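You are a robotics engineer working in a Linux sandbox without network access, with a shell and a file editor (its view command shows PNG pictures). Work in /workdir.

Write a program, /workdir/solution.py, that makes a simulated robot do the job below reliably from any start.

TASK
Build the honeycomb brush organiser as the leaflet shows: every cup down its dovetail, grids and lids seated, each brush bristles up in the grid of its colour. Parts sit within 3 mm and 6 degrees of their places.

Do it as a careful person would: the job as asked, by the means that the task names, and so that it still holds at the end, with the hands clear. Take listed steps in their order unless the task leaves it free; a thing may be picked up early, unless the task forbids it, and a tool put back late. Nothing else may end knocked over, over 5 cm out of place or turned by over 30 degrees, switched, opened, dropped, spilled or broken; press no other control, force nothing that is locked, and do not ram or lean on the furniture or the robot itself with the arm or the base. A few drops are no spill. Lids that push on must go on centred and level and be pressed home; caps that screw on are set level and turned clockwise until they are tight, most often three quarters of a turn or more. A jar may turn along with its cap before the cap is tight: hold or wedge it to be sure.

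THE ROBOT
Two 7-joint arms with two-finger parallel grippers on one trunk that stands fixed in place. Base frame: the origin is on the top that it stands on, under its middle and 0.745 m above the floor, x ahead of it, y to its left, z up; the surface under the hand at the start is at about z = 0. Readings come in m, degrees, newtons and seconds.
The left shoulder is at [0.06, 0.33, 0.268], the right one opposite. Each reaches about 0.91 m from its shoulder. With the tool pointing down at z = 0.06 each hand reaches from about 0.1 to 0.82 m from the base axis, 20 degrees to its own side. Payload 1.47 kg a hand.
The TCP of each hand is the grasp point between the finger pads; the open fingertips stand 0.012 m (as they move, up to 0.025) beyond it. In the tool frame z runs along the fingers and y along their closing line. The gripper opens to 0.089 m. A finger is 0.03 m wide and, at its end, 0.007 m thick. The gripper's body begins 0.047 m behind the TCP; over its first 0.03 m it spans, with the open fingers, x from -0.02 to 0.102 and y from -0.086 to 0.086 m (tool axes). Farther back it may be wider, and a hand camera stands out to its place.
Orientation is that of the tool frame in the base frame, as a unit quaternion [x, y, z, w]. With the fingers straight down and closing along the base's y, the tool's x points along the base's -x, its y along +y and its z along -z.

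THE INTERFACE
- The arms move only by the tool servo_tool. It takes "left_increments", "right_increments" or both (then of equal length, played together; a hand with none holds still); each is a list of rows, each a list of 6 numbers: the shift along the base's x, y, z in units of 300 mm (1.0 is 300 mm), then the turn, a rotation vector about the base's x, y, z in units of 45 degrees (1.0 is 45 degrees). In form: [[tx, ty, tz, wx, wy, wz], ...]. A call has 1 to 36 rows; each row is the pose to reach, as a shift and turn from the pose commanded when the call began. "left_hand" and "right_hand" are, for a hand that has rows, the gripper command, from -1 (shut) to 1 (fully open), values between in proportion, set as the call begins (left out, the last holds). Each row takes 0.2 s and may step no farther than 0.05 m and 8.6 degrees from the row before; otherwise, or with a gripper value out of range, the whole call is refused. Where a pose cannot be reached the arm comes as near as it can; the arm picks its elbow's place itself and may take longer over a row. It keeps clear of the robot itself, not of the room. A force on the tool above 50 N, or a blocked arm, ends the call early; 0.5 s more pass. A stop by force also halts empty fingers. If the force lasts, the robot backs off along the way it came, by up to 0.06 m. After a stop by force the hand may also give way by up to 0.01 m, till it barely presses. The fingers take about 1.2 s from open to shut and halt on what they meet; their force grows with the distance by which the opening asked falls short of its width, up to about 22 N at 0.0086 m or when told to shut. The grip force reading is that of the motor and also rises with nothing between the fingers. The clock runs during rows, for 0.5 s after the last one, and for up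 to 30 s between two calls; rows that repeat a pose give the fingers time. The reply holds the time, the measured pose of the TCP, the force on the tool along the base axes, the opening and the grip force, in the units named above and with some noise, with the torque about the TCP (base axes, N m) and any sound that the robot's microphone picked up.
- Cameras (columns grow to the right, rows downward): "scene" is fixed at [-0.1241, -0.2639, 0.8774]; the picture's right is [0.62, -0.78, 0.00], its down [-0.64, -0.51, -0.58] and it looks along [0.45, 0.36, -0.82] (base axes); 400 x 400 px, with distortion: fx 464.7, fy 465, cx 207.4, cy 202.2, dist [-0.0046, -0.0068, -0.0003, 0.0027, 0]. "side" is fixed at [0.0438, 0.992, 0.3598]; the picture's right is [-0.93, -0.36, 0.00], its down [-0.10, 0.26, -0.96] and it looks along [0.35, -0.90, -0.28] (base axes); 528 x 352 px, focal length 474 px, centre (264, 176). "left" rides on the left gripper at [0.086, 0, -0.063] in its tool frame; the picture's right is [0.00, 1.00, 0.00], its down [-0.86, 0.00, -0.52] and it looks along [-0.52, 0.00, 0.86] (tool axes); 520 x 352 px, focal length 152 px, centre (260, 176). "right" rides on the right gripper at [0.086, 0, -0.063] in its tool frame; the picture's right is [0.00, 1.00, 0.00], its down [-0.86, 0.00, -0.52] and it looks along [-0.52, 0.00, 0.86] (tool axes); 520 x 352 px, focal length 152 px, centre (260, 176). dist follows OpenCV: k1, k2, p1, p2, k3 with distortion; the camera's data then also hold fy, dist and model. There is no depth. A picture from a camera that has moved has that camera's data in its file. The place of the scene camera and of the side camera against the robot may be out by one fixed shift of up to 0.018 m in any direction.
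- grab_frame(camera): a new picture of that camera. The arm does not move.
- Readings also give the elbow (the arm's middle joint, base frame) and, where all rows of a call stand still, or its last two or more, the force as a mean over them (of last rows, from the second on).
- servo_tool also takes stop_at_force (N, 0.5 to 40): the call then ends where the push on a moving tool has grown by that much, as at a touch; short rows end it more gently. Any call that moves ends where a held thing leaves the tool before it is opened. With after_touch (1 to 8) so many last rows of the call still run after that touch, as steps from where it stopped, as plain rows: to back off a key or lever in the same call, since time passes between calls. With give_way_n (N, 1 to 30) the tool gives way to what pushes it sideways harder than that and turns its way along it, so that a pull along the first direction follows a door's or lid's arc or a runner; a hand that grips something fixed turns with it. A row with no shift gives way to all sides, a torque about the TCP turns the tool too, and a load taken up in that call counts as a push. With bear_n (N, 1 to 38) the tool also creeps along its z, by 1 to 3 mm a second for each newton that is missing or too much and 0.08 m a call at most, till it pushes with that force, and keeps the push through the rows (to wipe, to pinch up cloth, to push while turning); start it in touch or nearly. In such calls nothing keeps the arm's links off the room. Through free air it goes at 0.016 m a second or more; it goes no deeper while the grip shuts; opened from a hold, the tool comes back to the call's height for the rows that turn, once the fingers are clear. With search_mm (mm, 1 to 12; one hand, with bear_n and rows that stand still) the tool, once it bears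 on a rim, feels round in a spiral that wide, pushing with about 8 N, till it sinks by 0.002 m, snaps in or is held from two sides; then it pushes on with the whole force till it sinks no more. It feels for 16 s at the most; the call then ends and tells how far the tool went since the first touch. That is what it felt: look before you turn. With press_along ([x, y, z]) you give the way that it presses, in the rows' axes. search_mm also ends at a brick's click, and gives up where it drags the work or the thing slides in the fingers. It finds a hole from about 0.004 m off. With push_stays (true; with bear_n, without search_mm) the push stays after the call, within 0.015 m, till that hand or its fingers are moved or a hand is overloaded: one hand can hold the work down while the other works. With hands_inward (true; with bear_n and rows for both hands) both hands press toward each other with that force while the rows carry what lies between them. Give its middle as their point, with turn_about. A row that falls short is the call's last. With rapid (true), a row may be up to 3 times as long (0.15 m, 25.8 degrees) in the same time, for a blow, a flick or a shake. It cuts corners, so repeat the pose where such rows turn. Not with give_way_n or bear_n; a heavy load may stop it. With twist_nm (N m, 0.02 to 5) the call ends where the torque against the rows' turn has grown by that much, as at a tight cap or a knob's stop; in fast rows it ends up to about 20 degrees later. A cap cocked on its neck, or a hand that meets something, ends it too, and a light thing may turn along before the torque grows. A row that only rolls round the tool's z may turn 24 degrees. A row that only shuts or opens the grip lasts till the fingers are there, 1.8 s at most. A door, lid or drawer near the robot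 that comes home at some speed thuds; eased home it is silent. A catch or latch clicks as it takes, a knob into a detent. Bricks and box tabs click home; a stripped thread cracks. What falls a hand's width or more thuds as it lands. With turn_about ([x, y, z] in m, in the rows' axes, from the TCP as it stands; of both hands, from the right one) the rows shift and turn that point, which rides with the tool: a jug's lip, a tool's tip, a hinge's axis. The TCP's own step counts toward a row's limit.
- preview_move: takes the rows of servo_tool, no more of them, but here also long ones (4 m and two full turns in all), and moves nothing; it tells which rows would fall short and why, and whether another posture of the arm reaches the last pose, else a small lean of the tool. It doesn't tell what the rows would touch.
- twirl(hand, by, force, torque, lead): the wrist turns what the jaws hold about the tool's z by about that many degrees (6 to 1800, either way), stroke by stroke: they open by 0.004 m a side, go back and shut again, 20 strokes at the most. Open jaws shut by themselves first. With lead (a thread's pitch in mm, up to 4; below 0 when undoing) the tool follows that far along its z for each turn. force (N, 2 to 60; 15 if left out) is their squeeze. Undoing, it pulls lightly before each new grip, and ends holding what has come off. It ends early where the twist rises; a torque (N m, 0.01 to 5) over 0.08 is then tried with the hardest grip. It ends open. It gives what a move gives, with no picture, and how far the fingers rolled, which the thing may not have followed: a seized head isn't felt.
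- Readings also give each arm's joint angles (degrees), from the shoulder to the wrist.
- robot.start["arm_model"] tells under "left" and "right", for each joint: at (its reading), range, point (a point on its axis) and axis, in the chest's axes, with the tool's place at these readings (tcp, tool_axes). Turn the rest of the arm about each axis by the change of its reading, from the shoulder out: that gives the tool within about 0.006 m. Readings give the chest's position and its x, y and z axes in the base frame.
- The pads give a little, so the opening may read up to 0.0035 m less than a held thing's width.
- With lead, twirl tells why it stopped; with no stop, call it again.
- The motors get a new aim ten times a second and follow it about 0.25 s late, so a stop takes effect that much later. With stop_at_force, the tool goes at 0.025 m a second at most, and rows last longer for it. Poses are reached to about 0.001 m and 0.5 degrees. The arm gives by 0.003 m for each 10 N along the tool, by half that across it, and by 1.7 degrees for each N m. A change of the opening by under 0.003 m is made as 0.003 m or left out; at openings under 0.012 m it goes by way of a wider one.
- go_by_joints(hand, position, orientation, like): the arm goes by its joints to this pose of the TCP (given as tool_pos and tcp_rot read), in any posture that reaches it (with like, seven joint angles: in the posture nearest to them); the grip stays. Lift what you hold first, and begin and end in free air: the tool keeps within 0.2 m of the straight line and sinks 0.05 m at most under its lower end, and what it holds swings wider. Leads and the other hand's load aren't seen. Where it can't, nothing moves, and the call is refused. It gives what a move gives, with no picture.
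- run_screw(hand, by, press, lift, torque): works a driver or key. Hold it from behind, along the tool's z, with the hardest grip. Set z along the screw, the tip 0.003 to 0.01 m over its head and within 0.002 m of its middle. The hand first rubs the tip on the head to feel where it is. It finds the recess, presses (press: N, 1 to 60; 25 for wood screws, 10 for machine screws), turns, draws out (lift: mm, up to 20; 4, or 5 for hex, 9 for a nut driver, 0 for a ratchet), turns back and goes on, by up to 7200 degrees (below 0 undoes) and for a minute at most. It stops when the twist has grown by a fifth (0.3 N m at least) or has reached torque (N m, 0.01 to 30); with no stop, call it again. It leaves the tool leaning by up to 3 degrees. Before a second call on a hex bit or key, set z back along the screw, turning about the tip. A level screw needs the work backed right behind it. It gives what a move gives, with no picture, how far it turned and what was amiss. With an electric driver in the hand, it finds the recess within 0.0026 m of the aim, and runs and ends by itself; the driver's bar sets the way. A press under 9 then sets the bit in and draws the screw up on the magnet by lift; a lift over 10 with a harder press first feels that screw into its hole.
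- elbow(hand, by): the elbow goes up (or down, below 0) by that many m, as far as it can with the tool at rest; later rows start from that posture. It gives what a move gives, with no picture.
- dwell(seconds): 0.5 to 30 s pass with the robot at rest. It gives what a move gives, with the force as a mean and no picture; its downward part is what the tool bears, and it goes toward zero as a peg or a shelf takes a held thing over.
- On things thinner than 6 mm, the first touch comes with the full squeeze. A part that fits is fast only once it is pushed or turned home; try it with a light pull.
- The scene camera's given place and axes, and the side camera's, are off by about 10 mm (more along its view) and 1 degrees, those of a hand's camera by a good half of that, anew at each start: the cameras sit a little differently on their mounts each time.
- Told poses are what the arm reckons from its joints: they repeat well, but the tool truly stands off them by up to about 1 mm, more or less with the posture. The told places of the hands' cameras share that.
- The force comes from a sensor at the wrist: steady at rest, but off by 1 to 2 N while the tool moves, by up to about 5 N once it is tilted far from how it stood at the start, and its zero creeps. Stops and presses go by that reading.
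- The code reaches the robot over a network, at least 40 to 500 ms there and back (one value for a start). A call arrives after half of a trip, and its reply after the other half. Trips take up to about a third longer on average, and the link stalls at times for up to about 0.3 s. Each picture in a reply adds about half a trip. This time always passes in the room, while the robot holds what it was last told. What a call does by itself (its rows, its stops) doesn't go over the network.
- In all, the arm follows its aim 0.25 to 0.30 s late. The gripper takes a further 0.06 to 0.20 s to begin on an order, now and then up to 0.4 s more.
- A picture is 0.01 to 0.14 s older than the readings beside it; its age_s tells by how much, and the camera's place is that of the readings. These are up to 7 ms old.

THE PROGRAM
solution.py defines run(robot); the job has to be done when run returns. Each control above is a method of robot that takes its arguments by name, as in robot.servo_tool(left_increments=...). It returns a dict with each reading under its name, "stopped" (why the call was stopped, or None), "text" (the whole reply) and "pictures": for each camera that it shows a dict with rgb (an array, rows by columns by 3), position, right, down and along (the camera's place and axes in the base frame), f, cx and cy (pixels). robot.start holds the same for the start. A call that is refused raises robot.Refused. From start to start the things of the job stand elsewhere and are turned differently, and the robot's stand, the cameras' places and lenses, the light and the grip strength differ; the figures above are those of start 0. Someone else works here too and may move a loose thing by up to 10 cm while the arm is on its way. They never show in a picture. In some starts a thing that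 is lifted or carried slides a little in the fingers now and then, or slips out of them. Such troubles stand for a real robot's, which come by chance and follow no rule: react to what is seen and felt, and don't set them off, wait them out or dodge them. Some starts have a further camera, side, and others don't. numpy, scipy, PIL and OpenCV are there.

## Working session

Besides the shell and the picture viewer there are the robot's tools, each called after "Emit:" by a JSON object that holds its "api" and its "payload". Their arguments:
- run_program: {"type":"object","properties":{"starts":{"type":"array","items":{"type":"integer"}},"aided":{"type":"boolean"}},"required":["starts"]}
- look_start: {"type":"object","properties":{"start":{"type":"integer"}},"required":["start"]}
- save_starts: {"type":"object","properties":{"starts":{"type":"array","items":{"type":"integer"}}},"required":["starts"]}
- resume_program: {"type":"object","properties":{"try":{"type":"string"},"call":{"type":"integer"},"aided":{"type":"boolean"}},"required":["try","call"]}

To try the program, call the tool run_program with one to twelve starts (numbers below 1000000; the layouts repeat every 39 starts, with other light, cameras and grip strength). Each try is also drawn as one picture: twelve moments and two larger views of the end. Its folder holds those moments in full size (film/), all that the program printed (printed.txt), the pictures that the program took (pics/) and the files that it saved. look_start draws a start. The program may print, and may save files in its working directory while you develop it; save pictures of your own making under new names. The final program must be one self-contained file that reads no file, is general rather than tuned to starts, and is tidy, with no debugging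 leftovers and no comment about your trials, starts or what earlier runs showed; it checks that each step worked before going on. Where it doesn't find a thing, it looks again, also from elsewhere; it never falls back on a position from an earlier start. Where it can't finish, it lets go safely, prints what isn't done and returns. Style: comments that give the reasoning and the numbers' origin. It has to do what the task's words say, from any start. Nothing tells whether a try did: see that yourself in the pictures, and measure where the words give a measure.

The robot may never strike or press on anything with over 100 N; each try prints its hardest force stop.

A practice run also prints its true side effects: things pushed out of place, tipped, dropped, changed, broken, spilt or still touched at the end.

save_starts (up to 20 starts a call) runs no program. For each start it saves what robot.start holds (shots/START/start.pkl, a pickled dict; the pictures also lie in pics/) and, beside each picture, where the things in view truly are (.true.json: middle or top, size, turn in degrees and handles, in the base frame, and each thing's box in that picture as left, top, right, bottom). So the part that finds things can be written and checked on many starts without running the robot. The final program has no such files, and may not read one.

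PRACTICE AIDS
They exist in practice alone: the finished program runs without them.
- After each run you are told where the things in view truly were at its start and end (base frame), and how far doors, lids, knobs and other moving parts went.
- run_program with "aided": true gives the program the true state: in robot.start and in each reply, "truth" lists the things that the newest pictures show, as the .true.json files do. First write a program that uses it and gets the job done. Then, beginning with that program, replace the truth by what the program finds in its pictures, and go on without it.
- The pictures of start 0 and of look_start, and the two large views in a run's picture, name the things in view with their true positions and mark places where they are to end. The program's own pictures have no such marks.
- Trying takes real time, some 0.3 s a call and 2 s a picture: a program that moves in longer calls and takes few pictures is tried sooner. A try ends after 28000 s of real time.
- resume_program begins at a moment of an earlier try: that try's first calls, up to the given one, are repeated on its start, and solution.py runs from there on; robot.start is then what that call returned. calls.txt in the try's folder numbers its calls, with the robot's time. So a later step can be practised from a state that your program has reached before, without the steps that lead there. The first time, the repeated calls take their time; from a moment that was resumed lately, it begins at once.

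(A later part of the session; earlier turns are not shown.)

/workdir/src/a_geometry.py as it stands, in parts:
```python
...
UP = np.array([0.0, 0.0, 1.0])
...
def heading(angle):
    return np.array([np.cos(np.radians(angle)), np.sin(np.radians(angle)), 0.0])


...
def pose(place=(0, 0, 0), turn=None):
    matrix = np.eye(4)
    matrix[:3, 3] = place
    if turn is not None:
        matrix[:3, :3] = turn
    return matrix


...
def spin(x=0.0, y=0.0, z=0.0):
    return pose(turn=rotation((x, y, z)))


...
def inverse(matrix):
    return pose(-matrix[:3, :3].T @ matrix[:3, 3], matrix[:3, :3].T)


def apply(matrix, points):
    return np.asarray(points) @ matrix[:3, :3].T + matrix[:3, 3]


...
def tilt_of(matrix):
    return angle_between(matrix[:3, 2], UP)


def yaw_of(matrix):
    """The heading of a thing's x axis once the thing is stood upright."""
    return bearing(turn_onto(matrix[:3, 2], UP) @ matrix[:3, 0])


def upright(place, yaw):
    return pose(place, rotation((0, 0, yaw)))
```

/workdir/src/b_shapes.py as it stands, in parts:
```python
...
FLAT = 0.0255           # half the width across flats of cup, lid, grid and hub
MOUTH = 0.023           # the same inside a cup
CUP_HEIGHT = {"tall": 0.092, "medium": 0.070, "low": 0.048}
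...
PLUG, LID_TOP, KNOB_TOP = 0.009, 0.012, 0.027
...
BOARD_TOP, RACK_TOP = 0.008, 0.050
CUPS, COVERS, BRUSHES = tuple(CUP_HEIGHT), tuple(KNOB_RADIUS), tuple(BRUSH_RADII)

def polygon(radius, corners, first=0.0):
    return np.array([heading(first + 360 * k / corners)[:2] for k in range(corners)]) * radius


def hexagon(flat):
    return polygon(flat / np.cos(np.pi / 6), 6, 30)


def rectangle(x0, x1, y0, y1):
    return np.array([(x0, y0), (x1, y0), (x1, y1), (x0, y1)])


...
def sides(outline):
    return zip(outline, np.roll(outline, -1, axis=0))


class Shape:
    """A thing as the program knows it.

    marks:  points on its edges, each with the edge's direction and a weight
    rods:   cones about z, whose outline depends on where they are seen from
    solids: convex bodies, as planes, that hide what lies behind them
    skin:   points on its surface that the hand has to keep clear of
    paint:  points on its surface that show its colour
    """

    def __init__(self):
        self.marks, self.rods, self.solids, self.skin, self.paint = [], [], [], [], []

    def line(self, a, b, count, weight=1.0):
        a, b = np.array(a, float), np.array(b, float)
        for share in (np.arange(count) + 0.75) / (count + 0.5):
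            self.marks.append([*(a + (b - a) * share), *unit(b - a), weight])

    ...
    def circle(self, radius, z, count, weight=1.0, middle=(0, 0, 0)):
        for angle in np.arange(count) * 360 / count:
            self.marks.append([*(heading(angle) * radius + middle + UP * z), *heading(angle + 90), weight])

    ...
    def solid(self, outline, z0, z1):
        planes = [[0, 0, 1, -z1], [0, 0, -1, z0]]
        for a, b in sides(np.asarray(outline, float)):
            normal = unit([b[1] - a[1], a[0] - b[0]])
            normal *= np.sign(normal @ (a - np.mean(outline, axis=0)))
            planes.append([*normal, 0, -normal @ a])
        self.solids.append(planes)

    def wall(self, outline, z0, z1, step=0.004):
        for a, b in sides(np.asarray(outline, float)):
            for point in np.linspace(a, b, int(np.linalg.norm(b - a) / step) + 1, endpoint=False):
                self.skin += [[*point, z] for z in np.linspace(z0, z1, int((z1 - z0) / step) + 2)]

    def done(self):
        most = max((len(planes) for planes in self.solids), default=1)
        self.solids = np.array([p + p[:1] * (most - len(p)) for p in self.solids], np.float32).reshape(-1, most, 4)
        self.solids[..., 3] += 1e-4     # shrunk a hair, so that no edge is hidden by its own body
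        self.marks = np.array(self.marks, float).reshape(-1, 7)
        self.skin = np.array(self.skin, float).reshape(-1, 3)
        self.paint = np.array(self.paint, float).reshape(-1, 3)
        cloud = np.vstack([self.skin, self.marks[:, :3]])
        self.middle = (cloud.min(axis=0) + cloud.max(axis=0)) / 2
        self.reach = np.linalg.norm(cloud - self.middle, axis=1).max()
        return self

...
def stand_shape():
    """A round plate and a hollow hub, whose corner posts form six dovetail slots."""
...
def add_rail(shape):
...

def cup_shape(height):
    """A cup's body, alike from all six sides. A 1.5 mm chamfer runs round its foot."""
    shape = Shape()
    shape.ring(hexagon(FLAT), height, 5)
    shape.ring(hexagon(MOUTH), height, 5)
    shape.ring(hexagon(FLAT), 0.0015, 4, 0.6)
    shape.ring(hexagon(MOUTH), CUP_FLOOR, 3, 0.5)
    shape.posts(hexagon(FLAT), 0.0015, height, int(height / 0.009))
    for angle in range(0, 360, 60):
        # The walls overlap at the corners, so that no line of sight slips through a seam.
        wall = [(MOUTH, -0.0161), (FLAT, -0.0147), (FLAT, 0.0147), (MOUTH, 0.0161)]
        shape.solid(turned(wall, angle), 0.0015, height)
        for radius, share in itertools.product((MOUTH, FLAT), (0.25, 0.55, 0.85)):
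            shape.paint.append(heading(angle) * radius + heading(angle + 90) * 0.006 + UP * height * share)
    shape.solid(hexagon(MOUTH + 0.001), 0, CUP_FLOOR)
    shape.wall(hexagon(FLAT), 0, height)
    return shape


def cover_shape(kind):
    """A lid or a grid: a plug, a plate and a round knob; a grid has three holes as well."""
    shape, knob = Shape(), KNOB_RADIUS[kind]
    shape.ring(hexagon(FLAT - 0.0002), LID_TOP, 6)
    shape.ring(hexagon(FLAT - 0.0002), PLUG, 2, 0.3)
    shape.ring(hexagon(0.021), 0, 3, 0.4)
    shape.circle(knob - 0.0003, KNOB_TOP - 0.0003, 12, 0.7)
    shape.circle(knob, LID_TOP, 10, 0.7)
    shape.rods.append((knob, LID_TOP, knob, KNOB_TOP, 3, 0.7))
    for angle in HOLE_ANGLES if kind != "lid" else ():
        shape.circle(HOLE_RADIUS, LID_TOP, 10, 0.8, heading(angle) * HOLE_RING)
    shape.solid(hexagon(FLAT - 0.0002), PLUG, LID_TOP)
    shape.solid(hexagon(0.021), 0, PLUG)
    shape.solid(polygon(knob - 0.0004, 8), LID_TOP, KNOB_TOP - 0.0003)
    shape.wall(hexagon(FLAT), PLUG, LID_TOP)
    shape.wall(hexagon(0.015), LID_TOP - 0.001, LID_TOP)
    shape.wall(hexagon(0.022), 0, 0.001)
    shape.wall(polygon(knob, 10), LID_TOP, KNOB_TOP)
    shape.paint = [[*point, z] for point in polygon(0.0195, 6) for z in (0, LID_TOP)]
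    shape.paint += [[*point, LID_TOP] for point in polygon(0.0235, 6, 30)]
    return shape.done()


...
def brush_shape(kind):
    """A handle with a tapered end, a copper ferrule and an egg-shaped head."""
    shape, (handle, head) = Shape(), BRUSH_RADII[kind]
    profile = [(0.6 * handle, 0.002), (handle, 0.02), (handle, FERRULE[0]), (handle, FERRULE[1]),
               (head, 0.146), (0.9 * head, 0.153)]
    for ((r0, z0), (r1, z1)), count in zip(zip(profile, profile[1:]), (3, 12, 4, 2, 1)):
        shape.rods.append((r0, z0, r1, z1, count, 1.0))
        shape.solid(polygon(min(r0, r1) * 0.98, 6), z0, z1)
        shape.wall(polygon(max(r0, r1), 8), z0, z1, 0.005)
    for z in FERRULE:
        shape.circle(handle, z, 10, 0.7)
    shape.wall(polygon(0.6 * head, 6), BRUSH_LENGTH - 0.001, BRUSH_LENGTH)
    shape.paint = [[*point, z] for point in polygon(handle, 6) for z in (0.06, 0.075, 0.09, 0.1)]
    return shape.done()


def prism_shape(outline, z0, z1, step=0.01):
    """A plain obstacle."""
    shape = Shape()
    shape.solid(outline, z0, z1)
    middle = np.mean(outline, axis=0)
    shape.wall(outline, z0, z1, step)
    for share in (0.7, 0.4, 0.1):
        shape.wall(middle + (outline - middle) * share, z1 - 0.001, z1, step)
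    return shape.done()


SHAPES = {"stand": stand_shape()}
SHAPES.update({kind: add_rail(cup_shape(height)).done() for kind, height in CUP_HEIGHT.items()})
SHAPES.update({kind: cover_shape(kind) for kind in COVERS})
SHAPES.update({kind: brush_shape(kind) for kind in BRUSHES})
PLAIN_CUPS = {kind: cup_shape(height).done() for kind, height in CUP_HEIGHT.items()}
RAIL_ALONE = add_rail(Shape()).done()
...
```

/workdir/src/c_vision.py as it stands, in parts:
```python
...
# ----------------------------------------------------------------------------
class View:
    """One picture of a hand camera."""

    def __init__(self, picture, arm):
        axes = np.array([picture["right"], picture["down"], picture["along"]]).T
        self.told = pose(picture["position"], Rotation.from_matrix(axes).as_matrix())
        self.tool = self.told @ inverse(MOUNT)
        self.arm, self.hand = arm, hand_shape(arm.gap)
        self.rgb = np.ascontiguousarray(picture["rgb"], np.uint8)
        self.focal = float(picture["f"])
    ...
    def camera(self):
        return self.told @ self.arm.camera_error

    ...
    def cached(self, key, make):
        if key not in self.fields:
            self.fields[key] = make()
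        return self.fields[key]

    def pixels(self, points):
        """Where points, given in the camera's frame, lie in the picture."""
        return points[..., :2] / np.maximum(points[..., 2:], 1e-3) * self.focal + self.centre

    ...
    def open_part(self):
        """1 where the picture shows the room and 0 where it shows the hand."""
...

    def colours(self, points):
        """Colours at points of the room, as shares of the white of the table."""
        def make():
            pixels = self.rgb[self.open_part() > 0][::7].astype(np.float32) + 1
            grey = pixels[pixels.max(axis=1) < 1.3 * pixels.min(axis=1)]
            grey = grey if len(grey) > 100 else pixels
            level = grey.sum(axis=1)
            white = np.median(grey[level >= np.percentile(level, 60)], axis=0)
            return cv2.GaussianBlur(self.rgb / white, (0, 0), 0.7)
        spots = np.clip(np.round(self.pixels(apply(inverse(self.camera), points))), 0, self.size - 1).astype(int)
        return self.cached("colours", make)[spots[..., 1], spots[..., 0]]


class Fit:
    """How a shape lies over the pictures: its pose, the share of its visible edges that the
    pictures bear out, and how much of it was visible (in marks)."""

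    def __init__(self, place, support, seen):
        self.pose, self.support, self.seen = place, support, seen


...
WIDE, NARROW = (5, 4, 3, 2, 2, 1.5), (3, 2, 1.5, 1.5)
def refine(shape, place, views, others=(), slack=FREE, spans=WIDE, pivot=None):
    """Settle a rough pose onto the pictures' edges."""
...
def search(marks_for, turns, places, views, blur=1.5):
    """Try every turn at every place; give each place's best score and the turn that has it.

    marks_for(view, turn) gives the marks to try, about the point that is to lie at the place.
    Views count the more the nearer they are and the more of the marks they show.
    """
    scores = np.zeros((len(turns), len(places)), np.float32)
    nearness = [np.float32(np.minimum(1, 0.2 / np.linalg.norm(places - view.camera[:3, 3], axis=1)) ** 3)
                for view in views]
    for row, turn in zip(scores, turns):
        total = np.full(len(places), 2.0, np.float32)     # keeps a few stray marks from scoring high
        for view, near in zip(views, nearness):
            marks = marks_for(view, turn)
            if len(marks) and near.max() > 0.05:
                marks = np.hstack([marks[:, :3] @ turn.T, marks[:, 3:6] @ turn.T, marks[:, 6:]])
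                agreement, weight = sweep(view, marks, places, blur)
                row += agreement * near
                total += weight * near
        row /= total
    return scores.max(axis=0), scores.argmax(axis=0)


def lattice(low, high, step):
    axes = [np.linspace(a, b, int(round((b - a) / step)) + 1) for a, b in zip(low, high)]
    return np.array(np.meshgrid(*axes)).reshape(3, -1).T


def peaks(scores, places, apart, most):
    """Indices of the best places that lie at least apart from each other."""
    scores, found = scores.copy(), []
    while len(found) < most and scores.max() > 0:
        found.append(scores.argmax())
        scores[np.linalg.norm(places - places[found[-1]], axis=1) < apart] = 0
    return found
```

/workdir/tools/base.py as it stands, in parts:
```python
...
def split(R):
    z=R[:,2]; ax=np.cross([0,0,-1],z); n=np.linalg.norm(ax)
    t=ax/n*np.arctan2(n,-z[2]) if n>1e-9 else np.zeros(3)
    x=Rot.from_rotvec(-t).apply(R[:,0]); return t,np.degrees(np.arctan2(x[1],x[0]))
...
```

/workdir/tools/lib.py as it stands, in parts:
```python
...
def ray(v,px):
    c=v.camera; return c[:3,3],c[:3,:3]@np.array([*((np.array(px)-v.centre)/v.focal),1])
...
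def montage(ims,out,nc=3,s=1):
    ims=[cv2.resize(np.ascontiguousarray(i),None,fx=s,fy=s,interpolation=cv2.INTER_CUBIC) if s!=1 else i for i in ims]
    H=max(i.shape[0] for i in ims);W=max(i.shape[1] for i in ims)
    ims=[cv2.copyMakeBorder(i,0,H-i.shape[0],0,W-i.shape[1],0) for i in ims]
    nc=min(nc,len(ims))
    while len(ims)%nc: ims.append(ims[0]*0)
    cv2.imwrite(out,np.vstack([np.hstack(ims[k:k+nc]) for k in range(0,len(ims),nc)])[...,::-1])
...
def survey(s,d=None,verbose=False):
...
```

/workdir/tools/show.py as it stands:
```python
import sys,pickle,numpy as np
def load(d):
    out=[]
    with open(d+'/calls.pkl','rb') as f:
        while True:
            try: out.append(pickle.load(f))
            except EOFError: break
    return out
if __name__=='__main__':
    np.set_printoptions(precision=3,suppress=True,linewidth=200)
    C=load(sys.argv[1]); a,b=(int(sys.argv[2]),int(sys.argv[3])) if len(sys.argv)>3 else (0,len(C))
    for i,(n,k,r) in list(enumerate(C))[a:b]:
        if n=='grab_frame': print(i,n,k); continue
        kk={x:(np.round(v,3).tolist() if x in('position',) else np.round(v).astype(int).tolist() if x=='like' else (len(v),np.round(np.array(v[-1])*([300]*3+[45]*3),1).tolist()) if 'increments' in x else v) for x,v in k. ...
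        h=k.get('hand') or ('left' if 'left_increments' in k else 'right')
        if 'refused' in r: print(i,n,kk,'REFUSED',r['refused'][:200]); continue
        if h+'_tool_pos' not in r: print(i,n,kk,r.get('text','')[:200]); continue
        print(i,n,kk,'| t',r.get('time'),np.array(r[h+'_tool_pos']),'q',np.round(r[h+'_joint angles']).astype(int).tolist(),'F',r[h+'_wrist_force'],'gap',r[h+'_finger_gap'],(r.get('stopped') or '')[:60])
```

View /workdir/v/a.png

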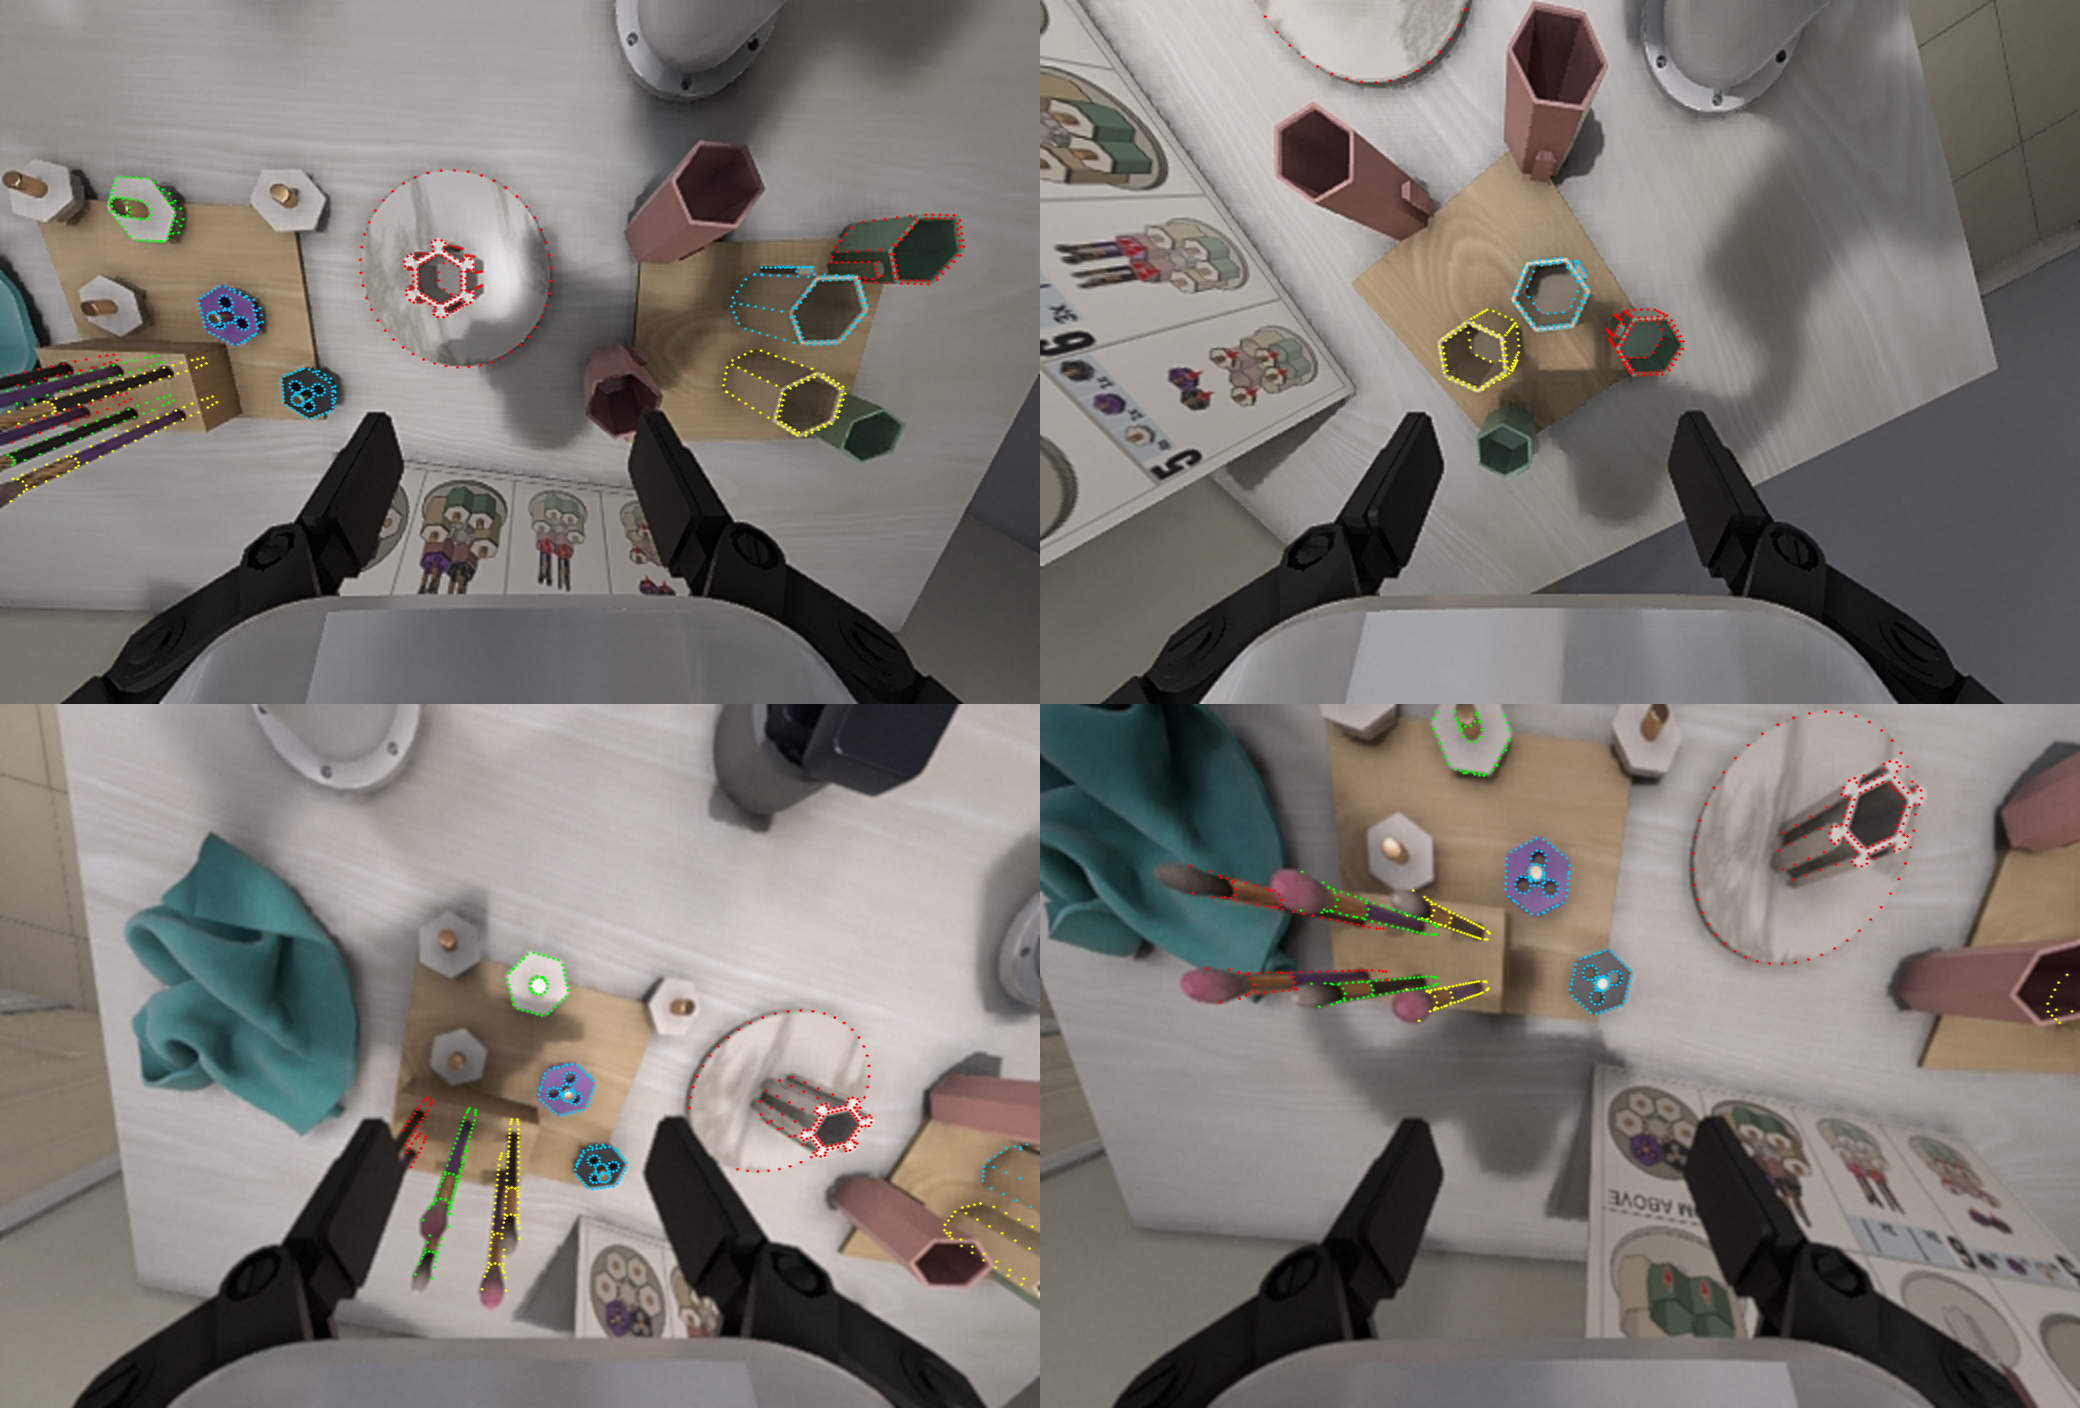

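View /workdir/v/b.png

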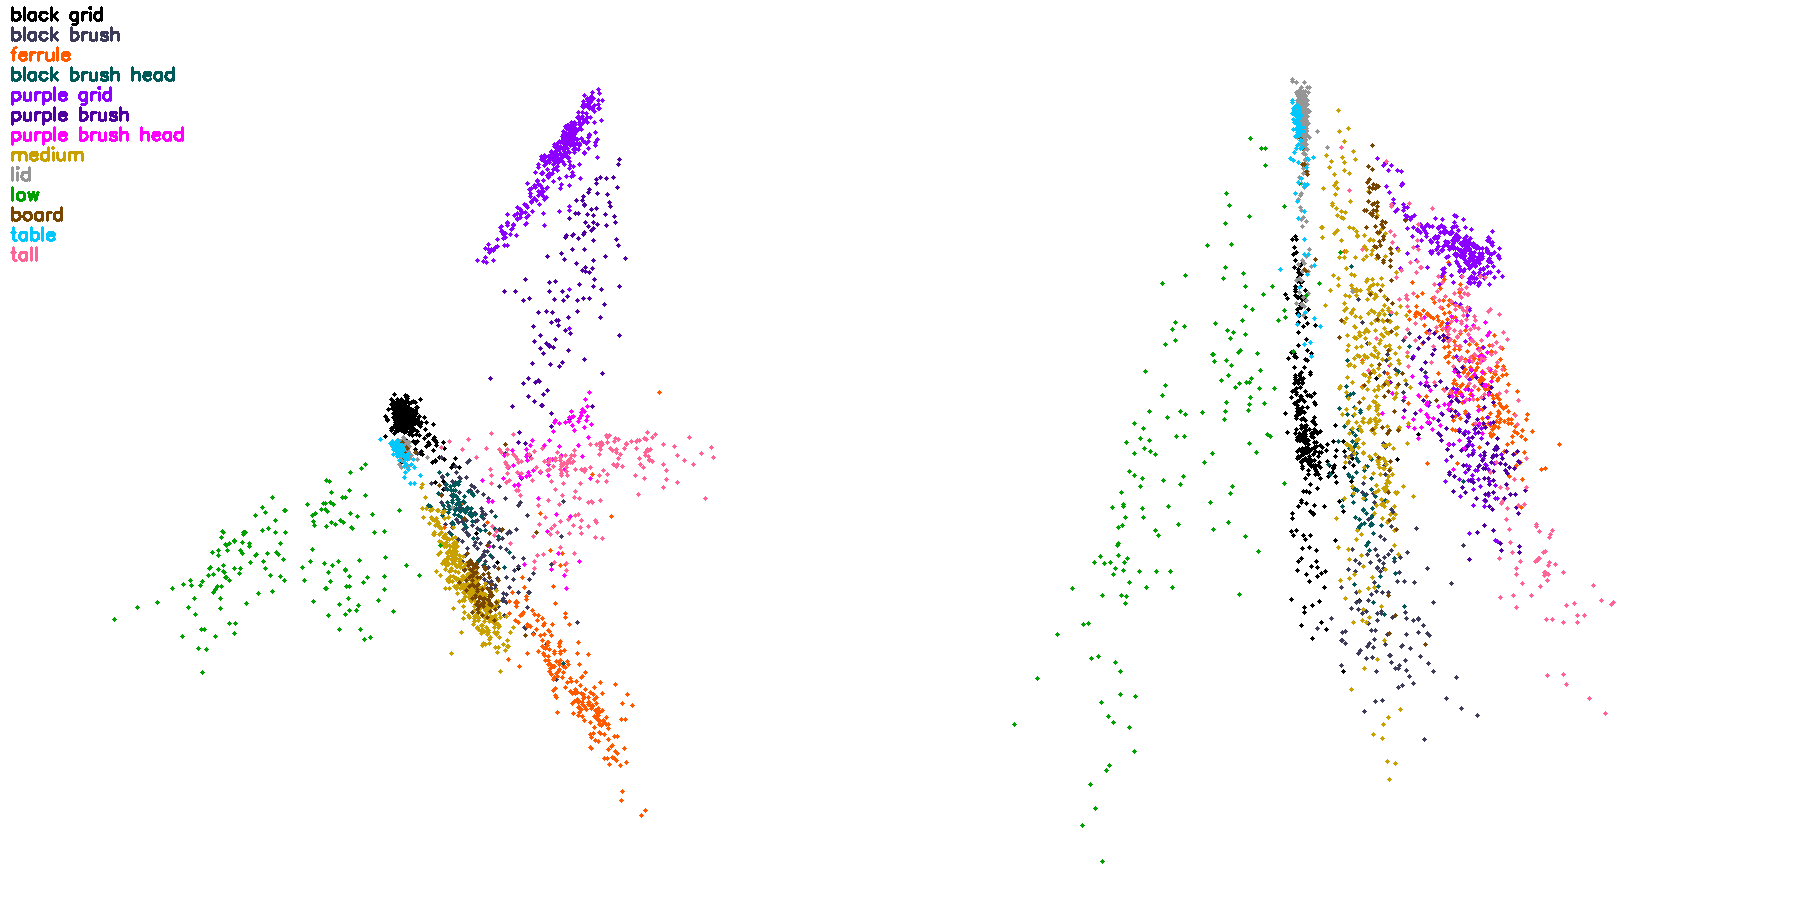

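```bash
cd /workdir && cat > /tmp/t.py <<'EOF'
from lib import *
C,A,V,stand=survey(9); V={v.n:v for v in V}
def rect(v,T,us=(-.25,.25),ws=(-.02,.33),s=.0005):
    u=np.arange(*us,s); w=np.arange(ws[1],ws[0],-s); U,W=np.meshgrid(u,w)
    P=apply(T,np.dstack([0*U,-U,W])); l=apply(inverse(v.camera),P); px=v.pixels(l).astype(np.float32); px[l[...,2]<.01]=-5
    im=cv2.remap(v.rgb,px,None,cv2.INTER_CUBIC)
    for a in np.arange(-.24,.25,.02):
        for b in np.arange(0,.33,.02): cv2.circle(im,(int((a-us[0])/s),int((ws[1]-b)/s)),2 if abs(a)>1e-6 and b>1e-6 else 4,(0,255,0),-1)
    return im
def onz(v,p): e,d=ray(v,p); return e-d*e[2]/d[2]
# bottom corners from picture 3 and 26/30
print(onz(V[30],(1332-1040,897-704)),onz(V[26],(393,868-704)),onz(V[3],(1245-1040,173)))
T=upright((.505,.236,0),-3.7)@spin(y=28)
montage([rect(V[n],T) for n in (3,7,23,30)],'v/a.png',2)
EOF
./py /tmp/t.py
```

```text
[0.493 0.039 0.   ] [0.488 0.03  0.   ] [0.493 0.024 0.   ]
```

View /workdir/v/a.png

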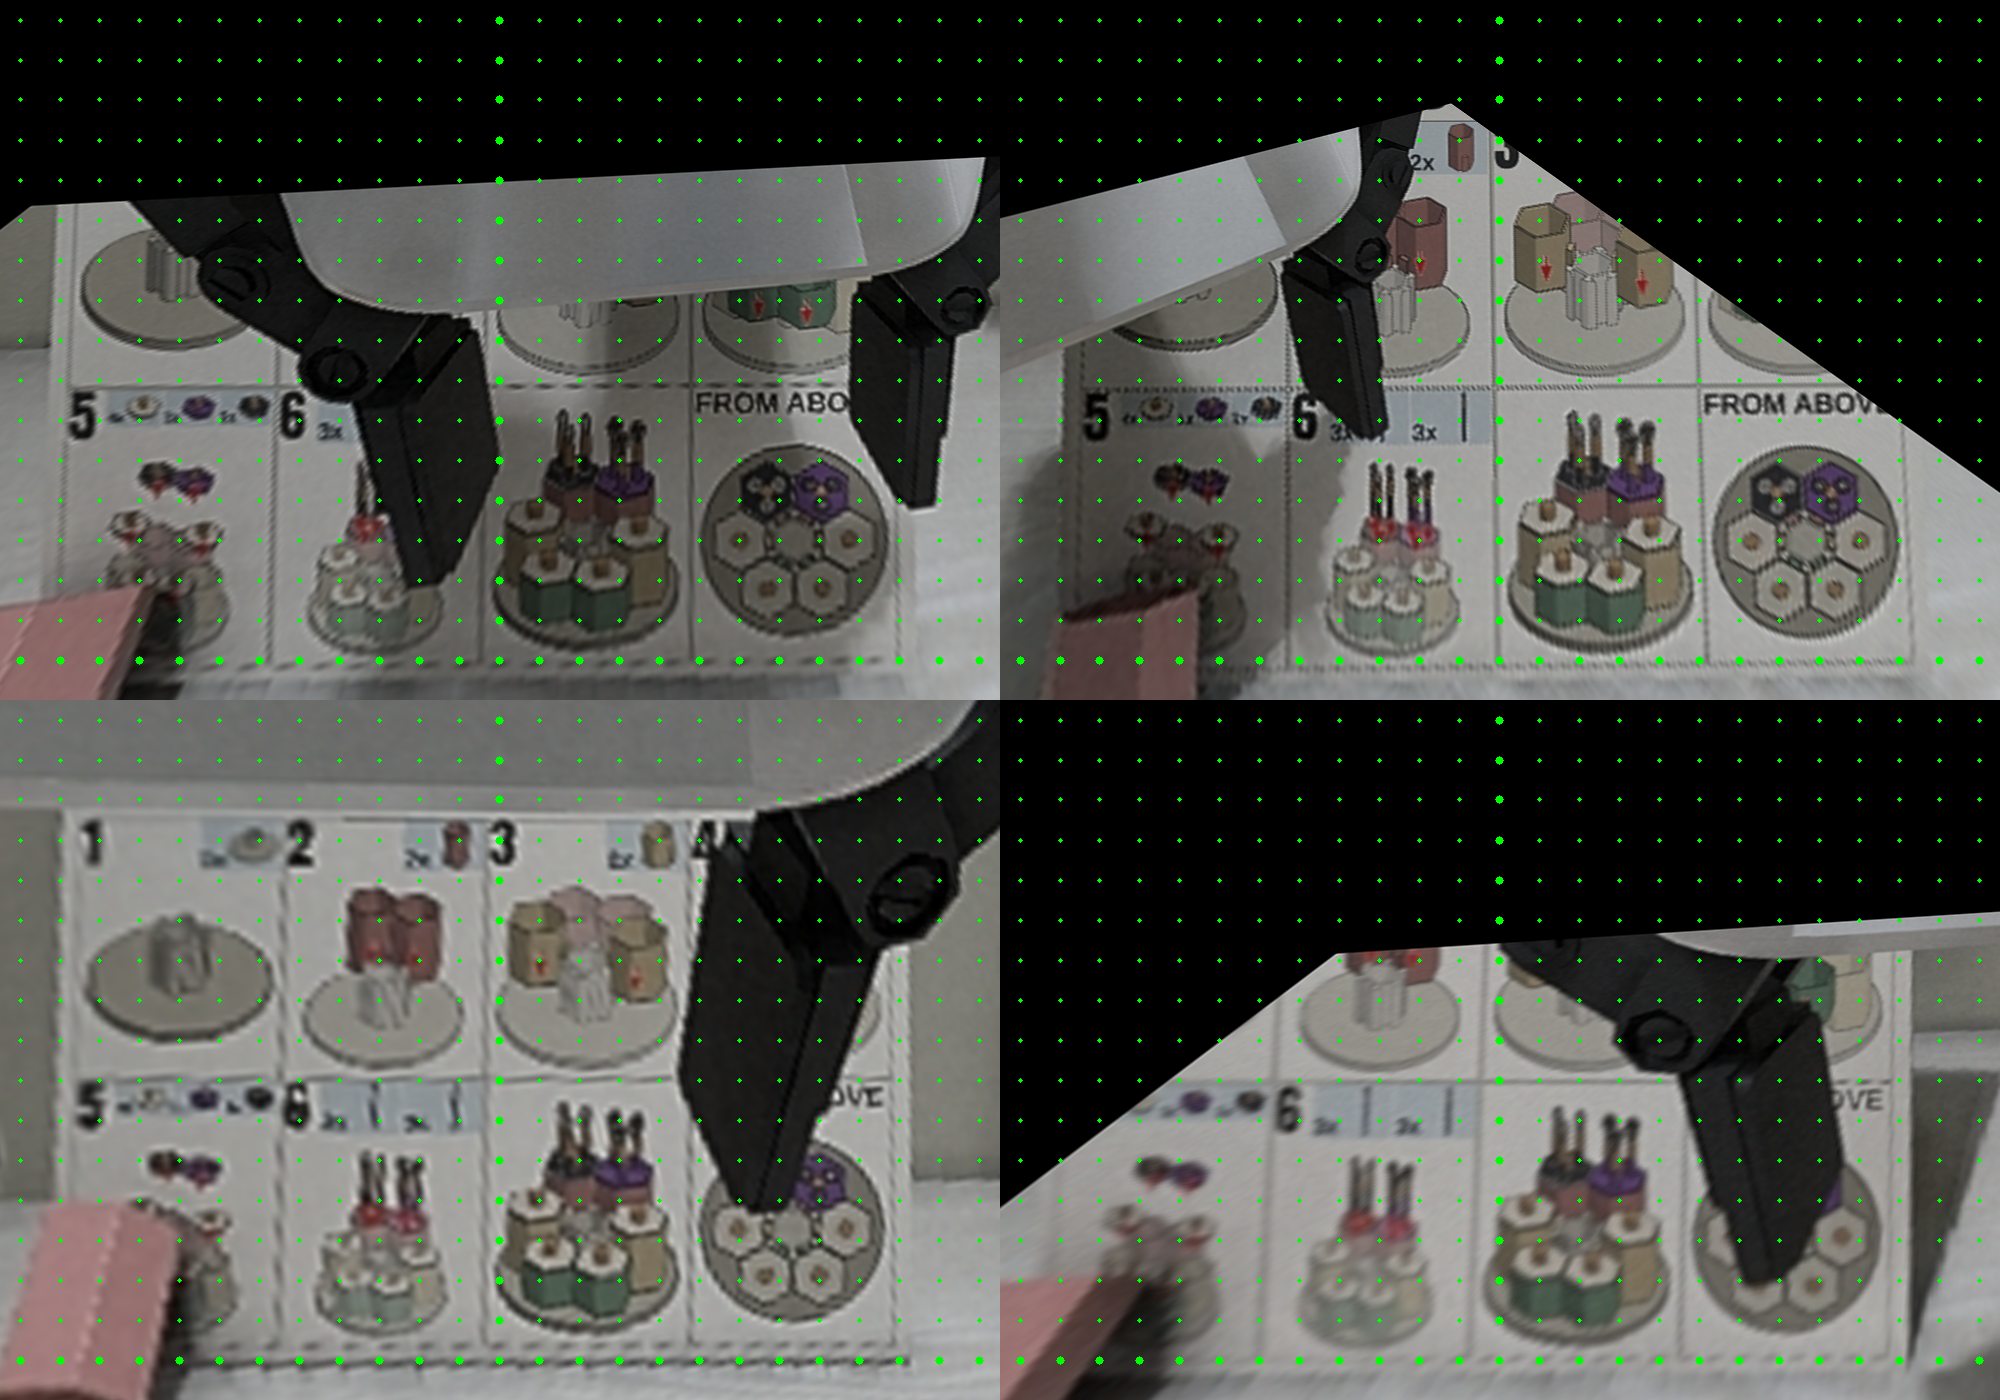

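```bash
cd /workdir && ./py - <<'EOF'
import re
s=open('src/b_shapes.py').read()
s=s.replace("""    paint:  points on its surface that show its colour
""","""    paint:  for each of its colours, points that show that colour from all round
""")
s=s.replace("self.marks, self.rods, self.solids, self.skin, self.paint = [], [], [], [], []","self.marks, self.rods, self.solids, self.skin, self.paint = [], [], [], [], {}")
s=s.replace("        self.paint = np.array(self.paint, float).reshape(-1, 3)\n","")
s=s.replace('''def cup_shape(height):
    """A cup's body, alike from all six sides. A 1.5 mm chamfer runs round its foot."""
    shape = Shape()
''','''def cup_shape(kind):
    """A cup's body, alike from all six sides. A 1.5 mm chamfer runs round its foot."""
    shape, height = Shape(), CUP_HEIGHT[kind]
''')
s=s.replace("""        for radius, share in itertools.product((MOUTH, FLAT), (0.25, 0.55, 0.85)):
            shape.paint.append(heading(angle) * radius + heading(angle + 90) * 0.006 + UP * height * share)
""","")
s=s.replace("""    shape.wall(hexagon(FLAT), 0, height)
""","""    shape.wall(hexagon(FLAT), 0, height)
    shape.paint[COLOUR[kind]] = np.array([(*point, z) for point in polygon(0.014, 3) for z in (0.012, height - 0.008)])
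""")
s=s.replace("""    shape.paint = [[*point, z] for point in polygon(0.0195, 6) for z in (0, LID_TOP)]
    shape.paint += [[*point, LID_TOP] for point in polygon(0.0235, 6, 30)]
""","""    shape.paint["warm"] = np.array([(0, 0, 0.018), (0, 0, 0.022)])
    shape.paint[COLOUR[kind]] = np.array([(*point, LID_TOP) for point in polygon(0.0195, 6)])
""")
s=s.replace("""    shape.paint = [[*point, z] for point in polygon(handle, 6) for z in (0.06, 0.075, 0.09, 0.1)]
""","""    shape.paint["copper"] = np.outer((0.119, 0.124, 0.129), UP)
    shape.paint[COLOUR[kind]] = np.outer((0.07, 0.08, 0.09, 0.1), UP)
""")
s=s.replace("""CUPS, COVERS, BRUSHES = tuple""","""COLOUR = {"tall": "pink", "medium": "tan", "low": "green", "lid": "white", "black grid": "dark grey",
          "purple grid": "purple", "black brush": "black", "purple brush": "purple"}
CUPS, COVERS, BRUSHES = tuple""")
s=s.replace("add_rail(cup_shape(height)).done() for kind, height in CUP_HEIGHT.items()","add_rail(cup_shape(kind)).done() for kind in CUPS").replace("cup_shape(height).done() for kind, height in CUP_HEIGHT.items()","cup_shape(kind).done() for kind in CUPS")
s=s.replace('''def prism_shape(''','''def leaflet_shape():
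    """An A3 board, printed with two rows of four panels. It faces -x."""
    shape, half, height = Shape(), 0.213, 0.305
    for y in (-half, -0.104, 0, 0.104, half):
        shape.line((0, y, 0), (0, y, 0.27), 14)
    for z in (0, 0.14, height):
        shape.line((0, -half, z), (0, half, z), 24)
    for angle in range(0, 360, 15):     # the disc of the view from above
        out, along = heading(angle), heading(angle + 90)
        shape.marks.append([0, 0.046 * out[0] - 0.155, 0.046 * out[1] + 0.064, 0, *along[:2], 1])
    shape.solid(rectangle(0, 0.02, -half, half), 0, height)
    shape.skin = [(0, y, z) for y in np.linspace(-half, half, 72) for z in np.linspace(0, height, 52)]
    return shape.done()


def prism_shape(''')
s=s.replace('SHAPES = {"stand": stand_shape()}','SHAPES = {"stand": stand_shape(), "leaflet": leaflet_shape()}')
open('src/b_shapes.py','w').write(s)

s=open('src/c_vision.py').read()
a=s.index("    def colours(self, points):"); b=s.index("class Fit:")
s=s[:a]+'''    def painted(self, colour):
        """1 where the picture has a colour of the palette, -1 where it has not, 0 on the hand."""
        def classify():
            pixels = self.rgb[self.open_part() > 0][::7].astype(np.float32) + 1
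            grey = pixels[pixels.max(axis=1) < 1.3 * pixels.min(axis=1)]
            grey = grey if len(grey) > 100 else pixels
            level = grey.sum(axis=1)
            white = np.median(grey[level >= np.percentile(level, 60)], axis=0)     # the table
            red, green, blue = cv2.split(np.log(cv2.GaussianBlur(self.rgb / white, (0, 0), 0.7) + 0.03))
            traits = (np.degrees(np.arctan2(blue - green, red - green)), np.hypot(blue - green, red - green),
                      (red + green + blue) / 3)
            inside = {name: np.all([(low <= trait) & (trait <= high) for trait, (low, high) in zip(traits, bounds)],
                                   axis=0) for name, bounds in PALETTE.items()}
            return {name: np.int8((2 * mask - 1) * self.open_part()) for name, mask in inside.items()}
        return self.cached("palette", classify)[colour]

    def colour_votes(self, points, colour):
        """The same at points of the room, with 0 for those outside the picture."""
        spots = np.round(self.pixels(apply(inverse(self.camera), points))).astype(int)
        within = np.all((spots >= 0) & (spots < self.size), axis=-1)
        return self.painted(colour)[spots[..., 1] * within, spots[..., 0] * within] * within

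    def nearness(self, points):
        """How much this view counts at the points: less and less beyond 0.2 m."""
        return np.float32(np.minimum(1, 0.2 / np.linalg.norm(points - self.camera[:3, 3], axis=-1)) ** 3)


'''+s[b:]
s=s.replace('''class View:
''','''# Colours against the table's white, in logarithms so that shade changes only the last trait:
# the range of hue (0 is red, 90 blue), of its strength, and of lightness.
ANY = (-180, 180)
PALETTE = {"pink": ((-35, 18), (0.13, 2), ANY), "tan": ((-75, -45), (0.1, 0.42), ANY),
           "green": ((-168, -95), (0.08, 2), ANY), "purple": ((15, 80), (0.18, 2), ANY),
           "copper": ((-66, -35), (0.3, 2), ANY), "warm": ((-75, -25), (0.12, 2), ANY),
           "white": (ANY, (0, 0.1), (-0.85, 2)), "dark grey": (ANY, (0, 0.2), (-4, -0.35)),
           "black": (ANY, (0, 0.35), (-4, -0.8))}


class View:
''',1)
s=s.replace("""    nearness = [np.float32(np.minimum(1, 0.2 / np.linalg.norm(places - view.camera[:3, 3], axis=1)) ** 3)
                for view in views]
""","""    nearness = [view.nearness(places) for view in views]
""")
open('src/c_vision.py','w').write(s)
EOF
cat > /tmp/t.py <<'EOF'
from lib import *
LF=SHAPES['leaflet']
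import time
for s in (9,0,4,22):
    C,A,V,stand=survey(s); V=[v for v in V if v.n and v.camera[0,3]>.25]
    t=time.time()
    places=lattice((.44,.1,0),(.58,.36,0),.004); turns=[(spin(z=y)@spin(y=30))[:3,:3] for y in range(-12,13,2)]
    sc,b=search(lambda v,t:LF.marks,turns,places,V,1.5)
    for k in peaks(sc,places,.015,3):
        f=refine(LF,pose(places[k],turns[b[k]]),V,slack=(8,8,8,2,2,2),spans=WIDE+WIDE,pivot=(0,0,0))
        print(s,'%.3f sup %.2f'%(sc[k],f.support),places[k],f.pose[:3,3],tilt_of(f.pose),yaw_of(f.pose),time.time()-t)
EOF
./py /tmp/t.py
```

```text
9 0.359 sup 0.51 [0.5  0.24 0.  ] [0.5   0.242 0.001] 29.125812456593504 -4.033500819646486 0.9724771976470947
9 0.260 sup 0.41 [0.504 0.344 0.   ] [0.504 0.341 0.   ] 28.928497320128272 -3.5969908213938435 1.0175013542175293
9 0.257 sup 0.36 [0.516 0.244 0.   ] [0.519 0.245 0.001] 29.506805223437276 -9.795221652487077 1.0625817775726318
0 0.416 sup 0.53 [0.5   0.204 0.   ] [0.498 0.206 0.004] 30.30583864983564 -6.396373076807287 1.348510980606079
0 0.299 sup 0.37 [0.512 0.308 0.   ] [0.51  0.305 0.002] 29.706725805631663 -7.2800251389258435 1.4101860523223877
0 0.285 sup 0.37 [0.516 0.208 0.   ] [0.513 0.207 0.003] 29.151009740402674 -10.686516046365066 1.467597484588623
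4 0.352 sup 0.50 [0.5   0.224 0.   ] [0.497 0.226 0.002] 29.415868756343194 -3.807158343103927 0.828761100769043
4 0.273 sup 0.40 [0.504 0.328 0.   ] [ 0.506  0.328 -0.002] 28.945352707023925 -4.819073869451928 0.8667826652526855
4 0.245 sup 0.32 [0.484 0.224 0.   ] [0.485 0.226 0.004] 29.26077627856289 1.0086335447301118 0.9048075675964355
22 0.435 sup 0.49 [0.528 0.2   0.   ] [0.525 0.2   0.002] 30.338971337756533 2.41668841236196 1.350825548171997
22 0.305 sup 0.39 [0.524 0.304 0.   ] [0.522 0.303 0.001] 30.642670042032023 0.06996654297020467 1.4351186752319336
22 0.272 sup 0.35 [0.544 0.208 0.   ] [ 0.542  0.206 -0.001] 29.053288341957533 -4.457514793128796 1.507995367050171
```

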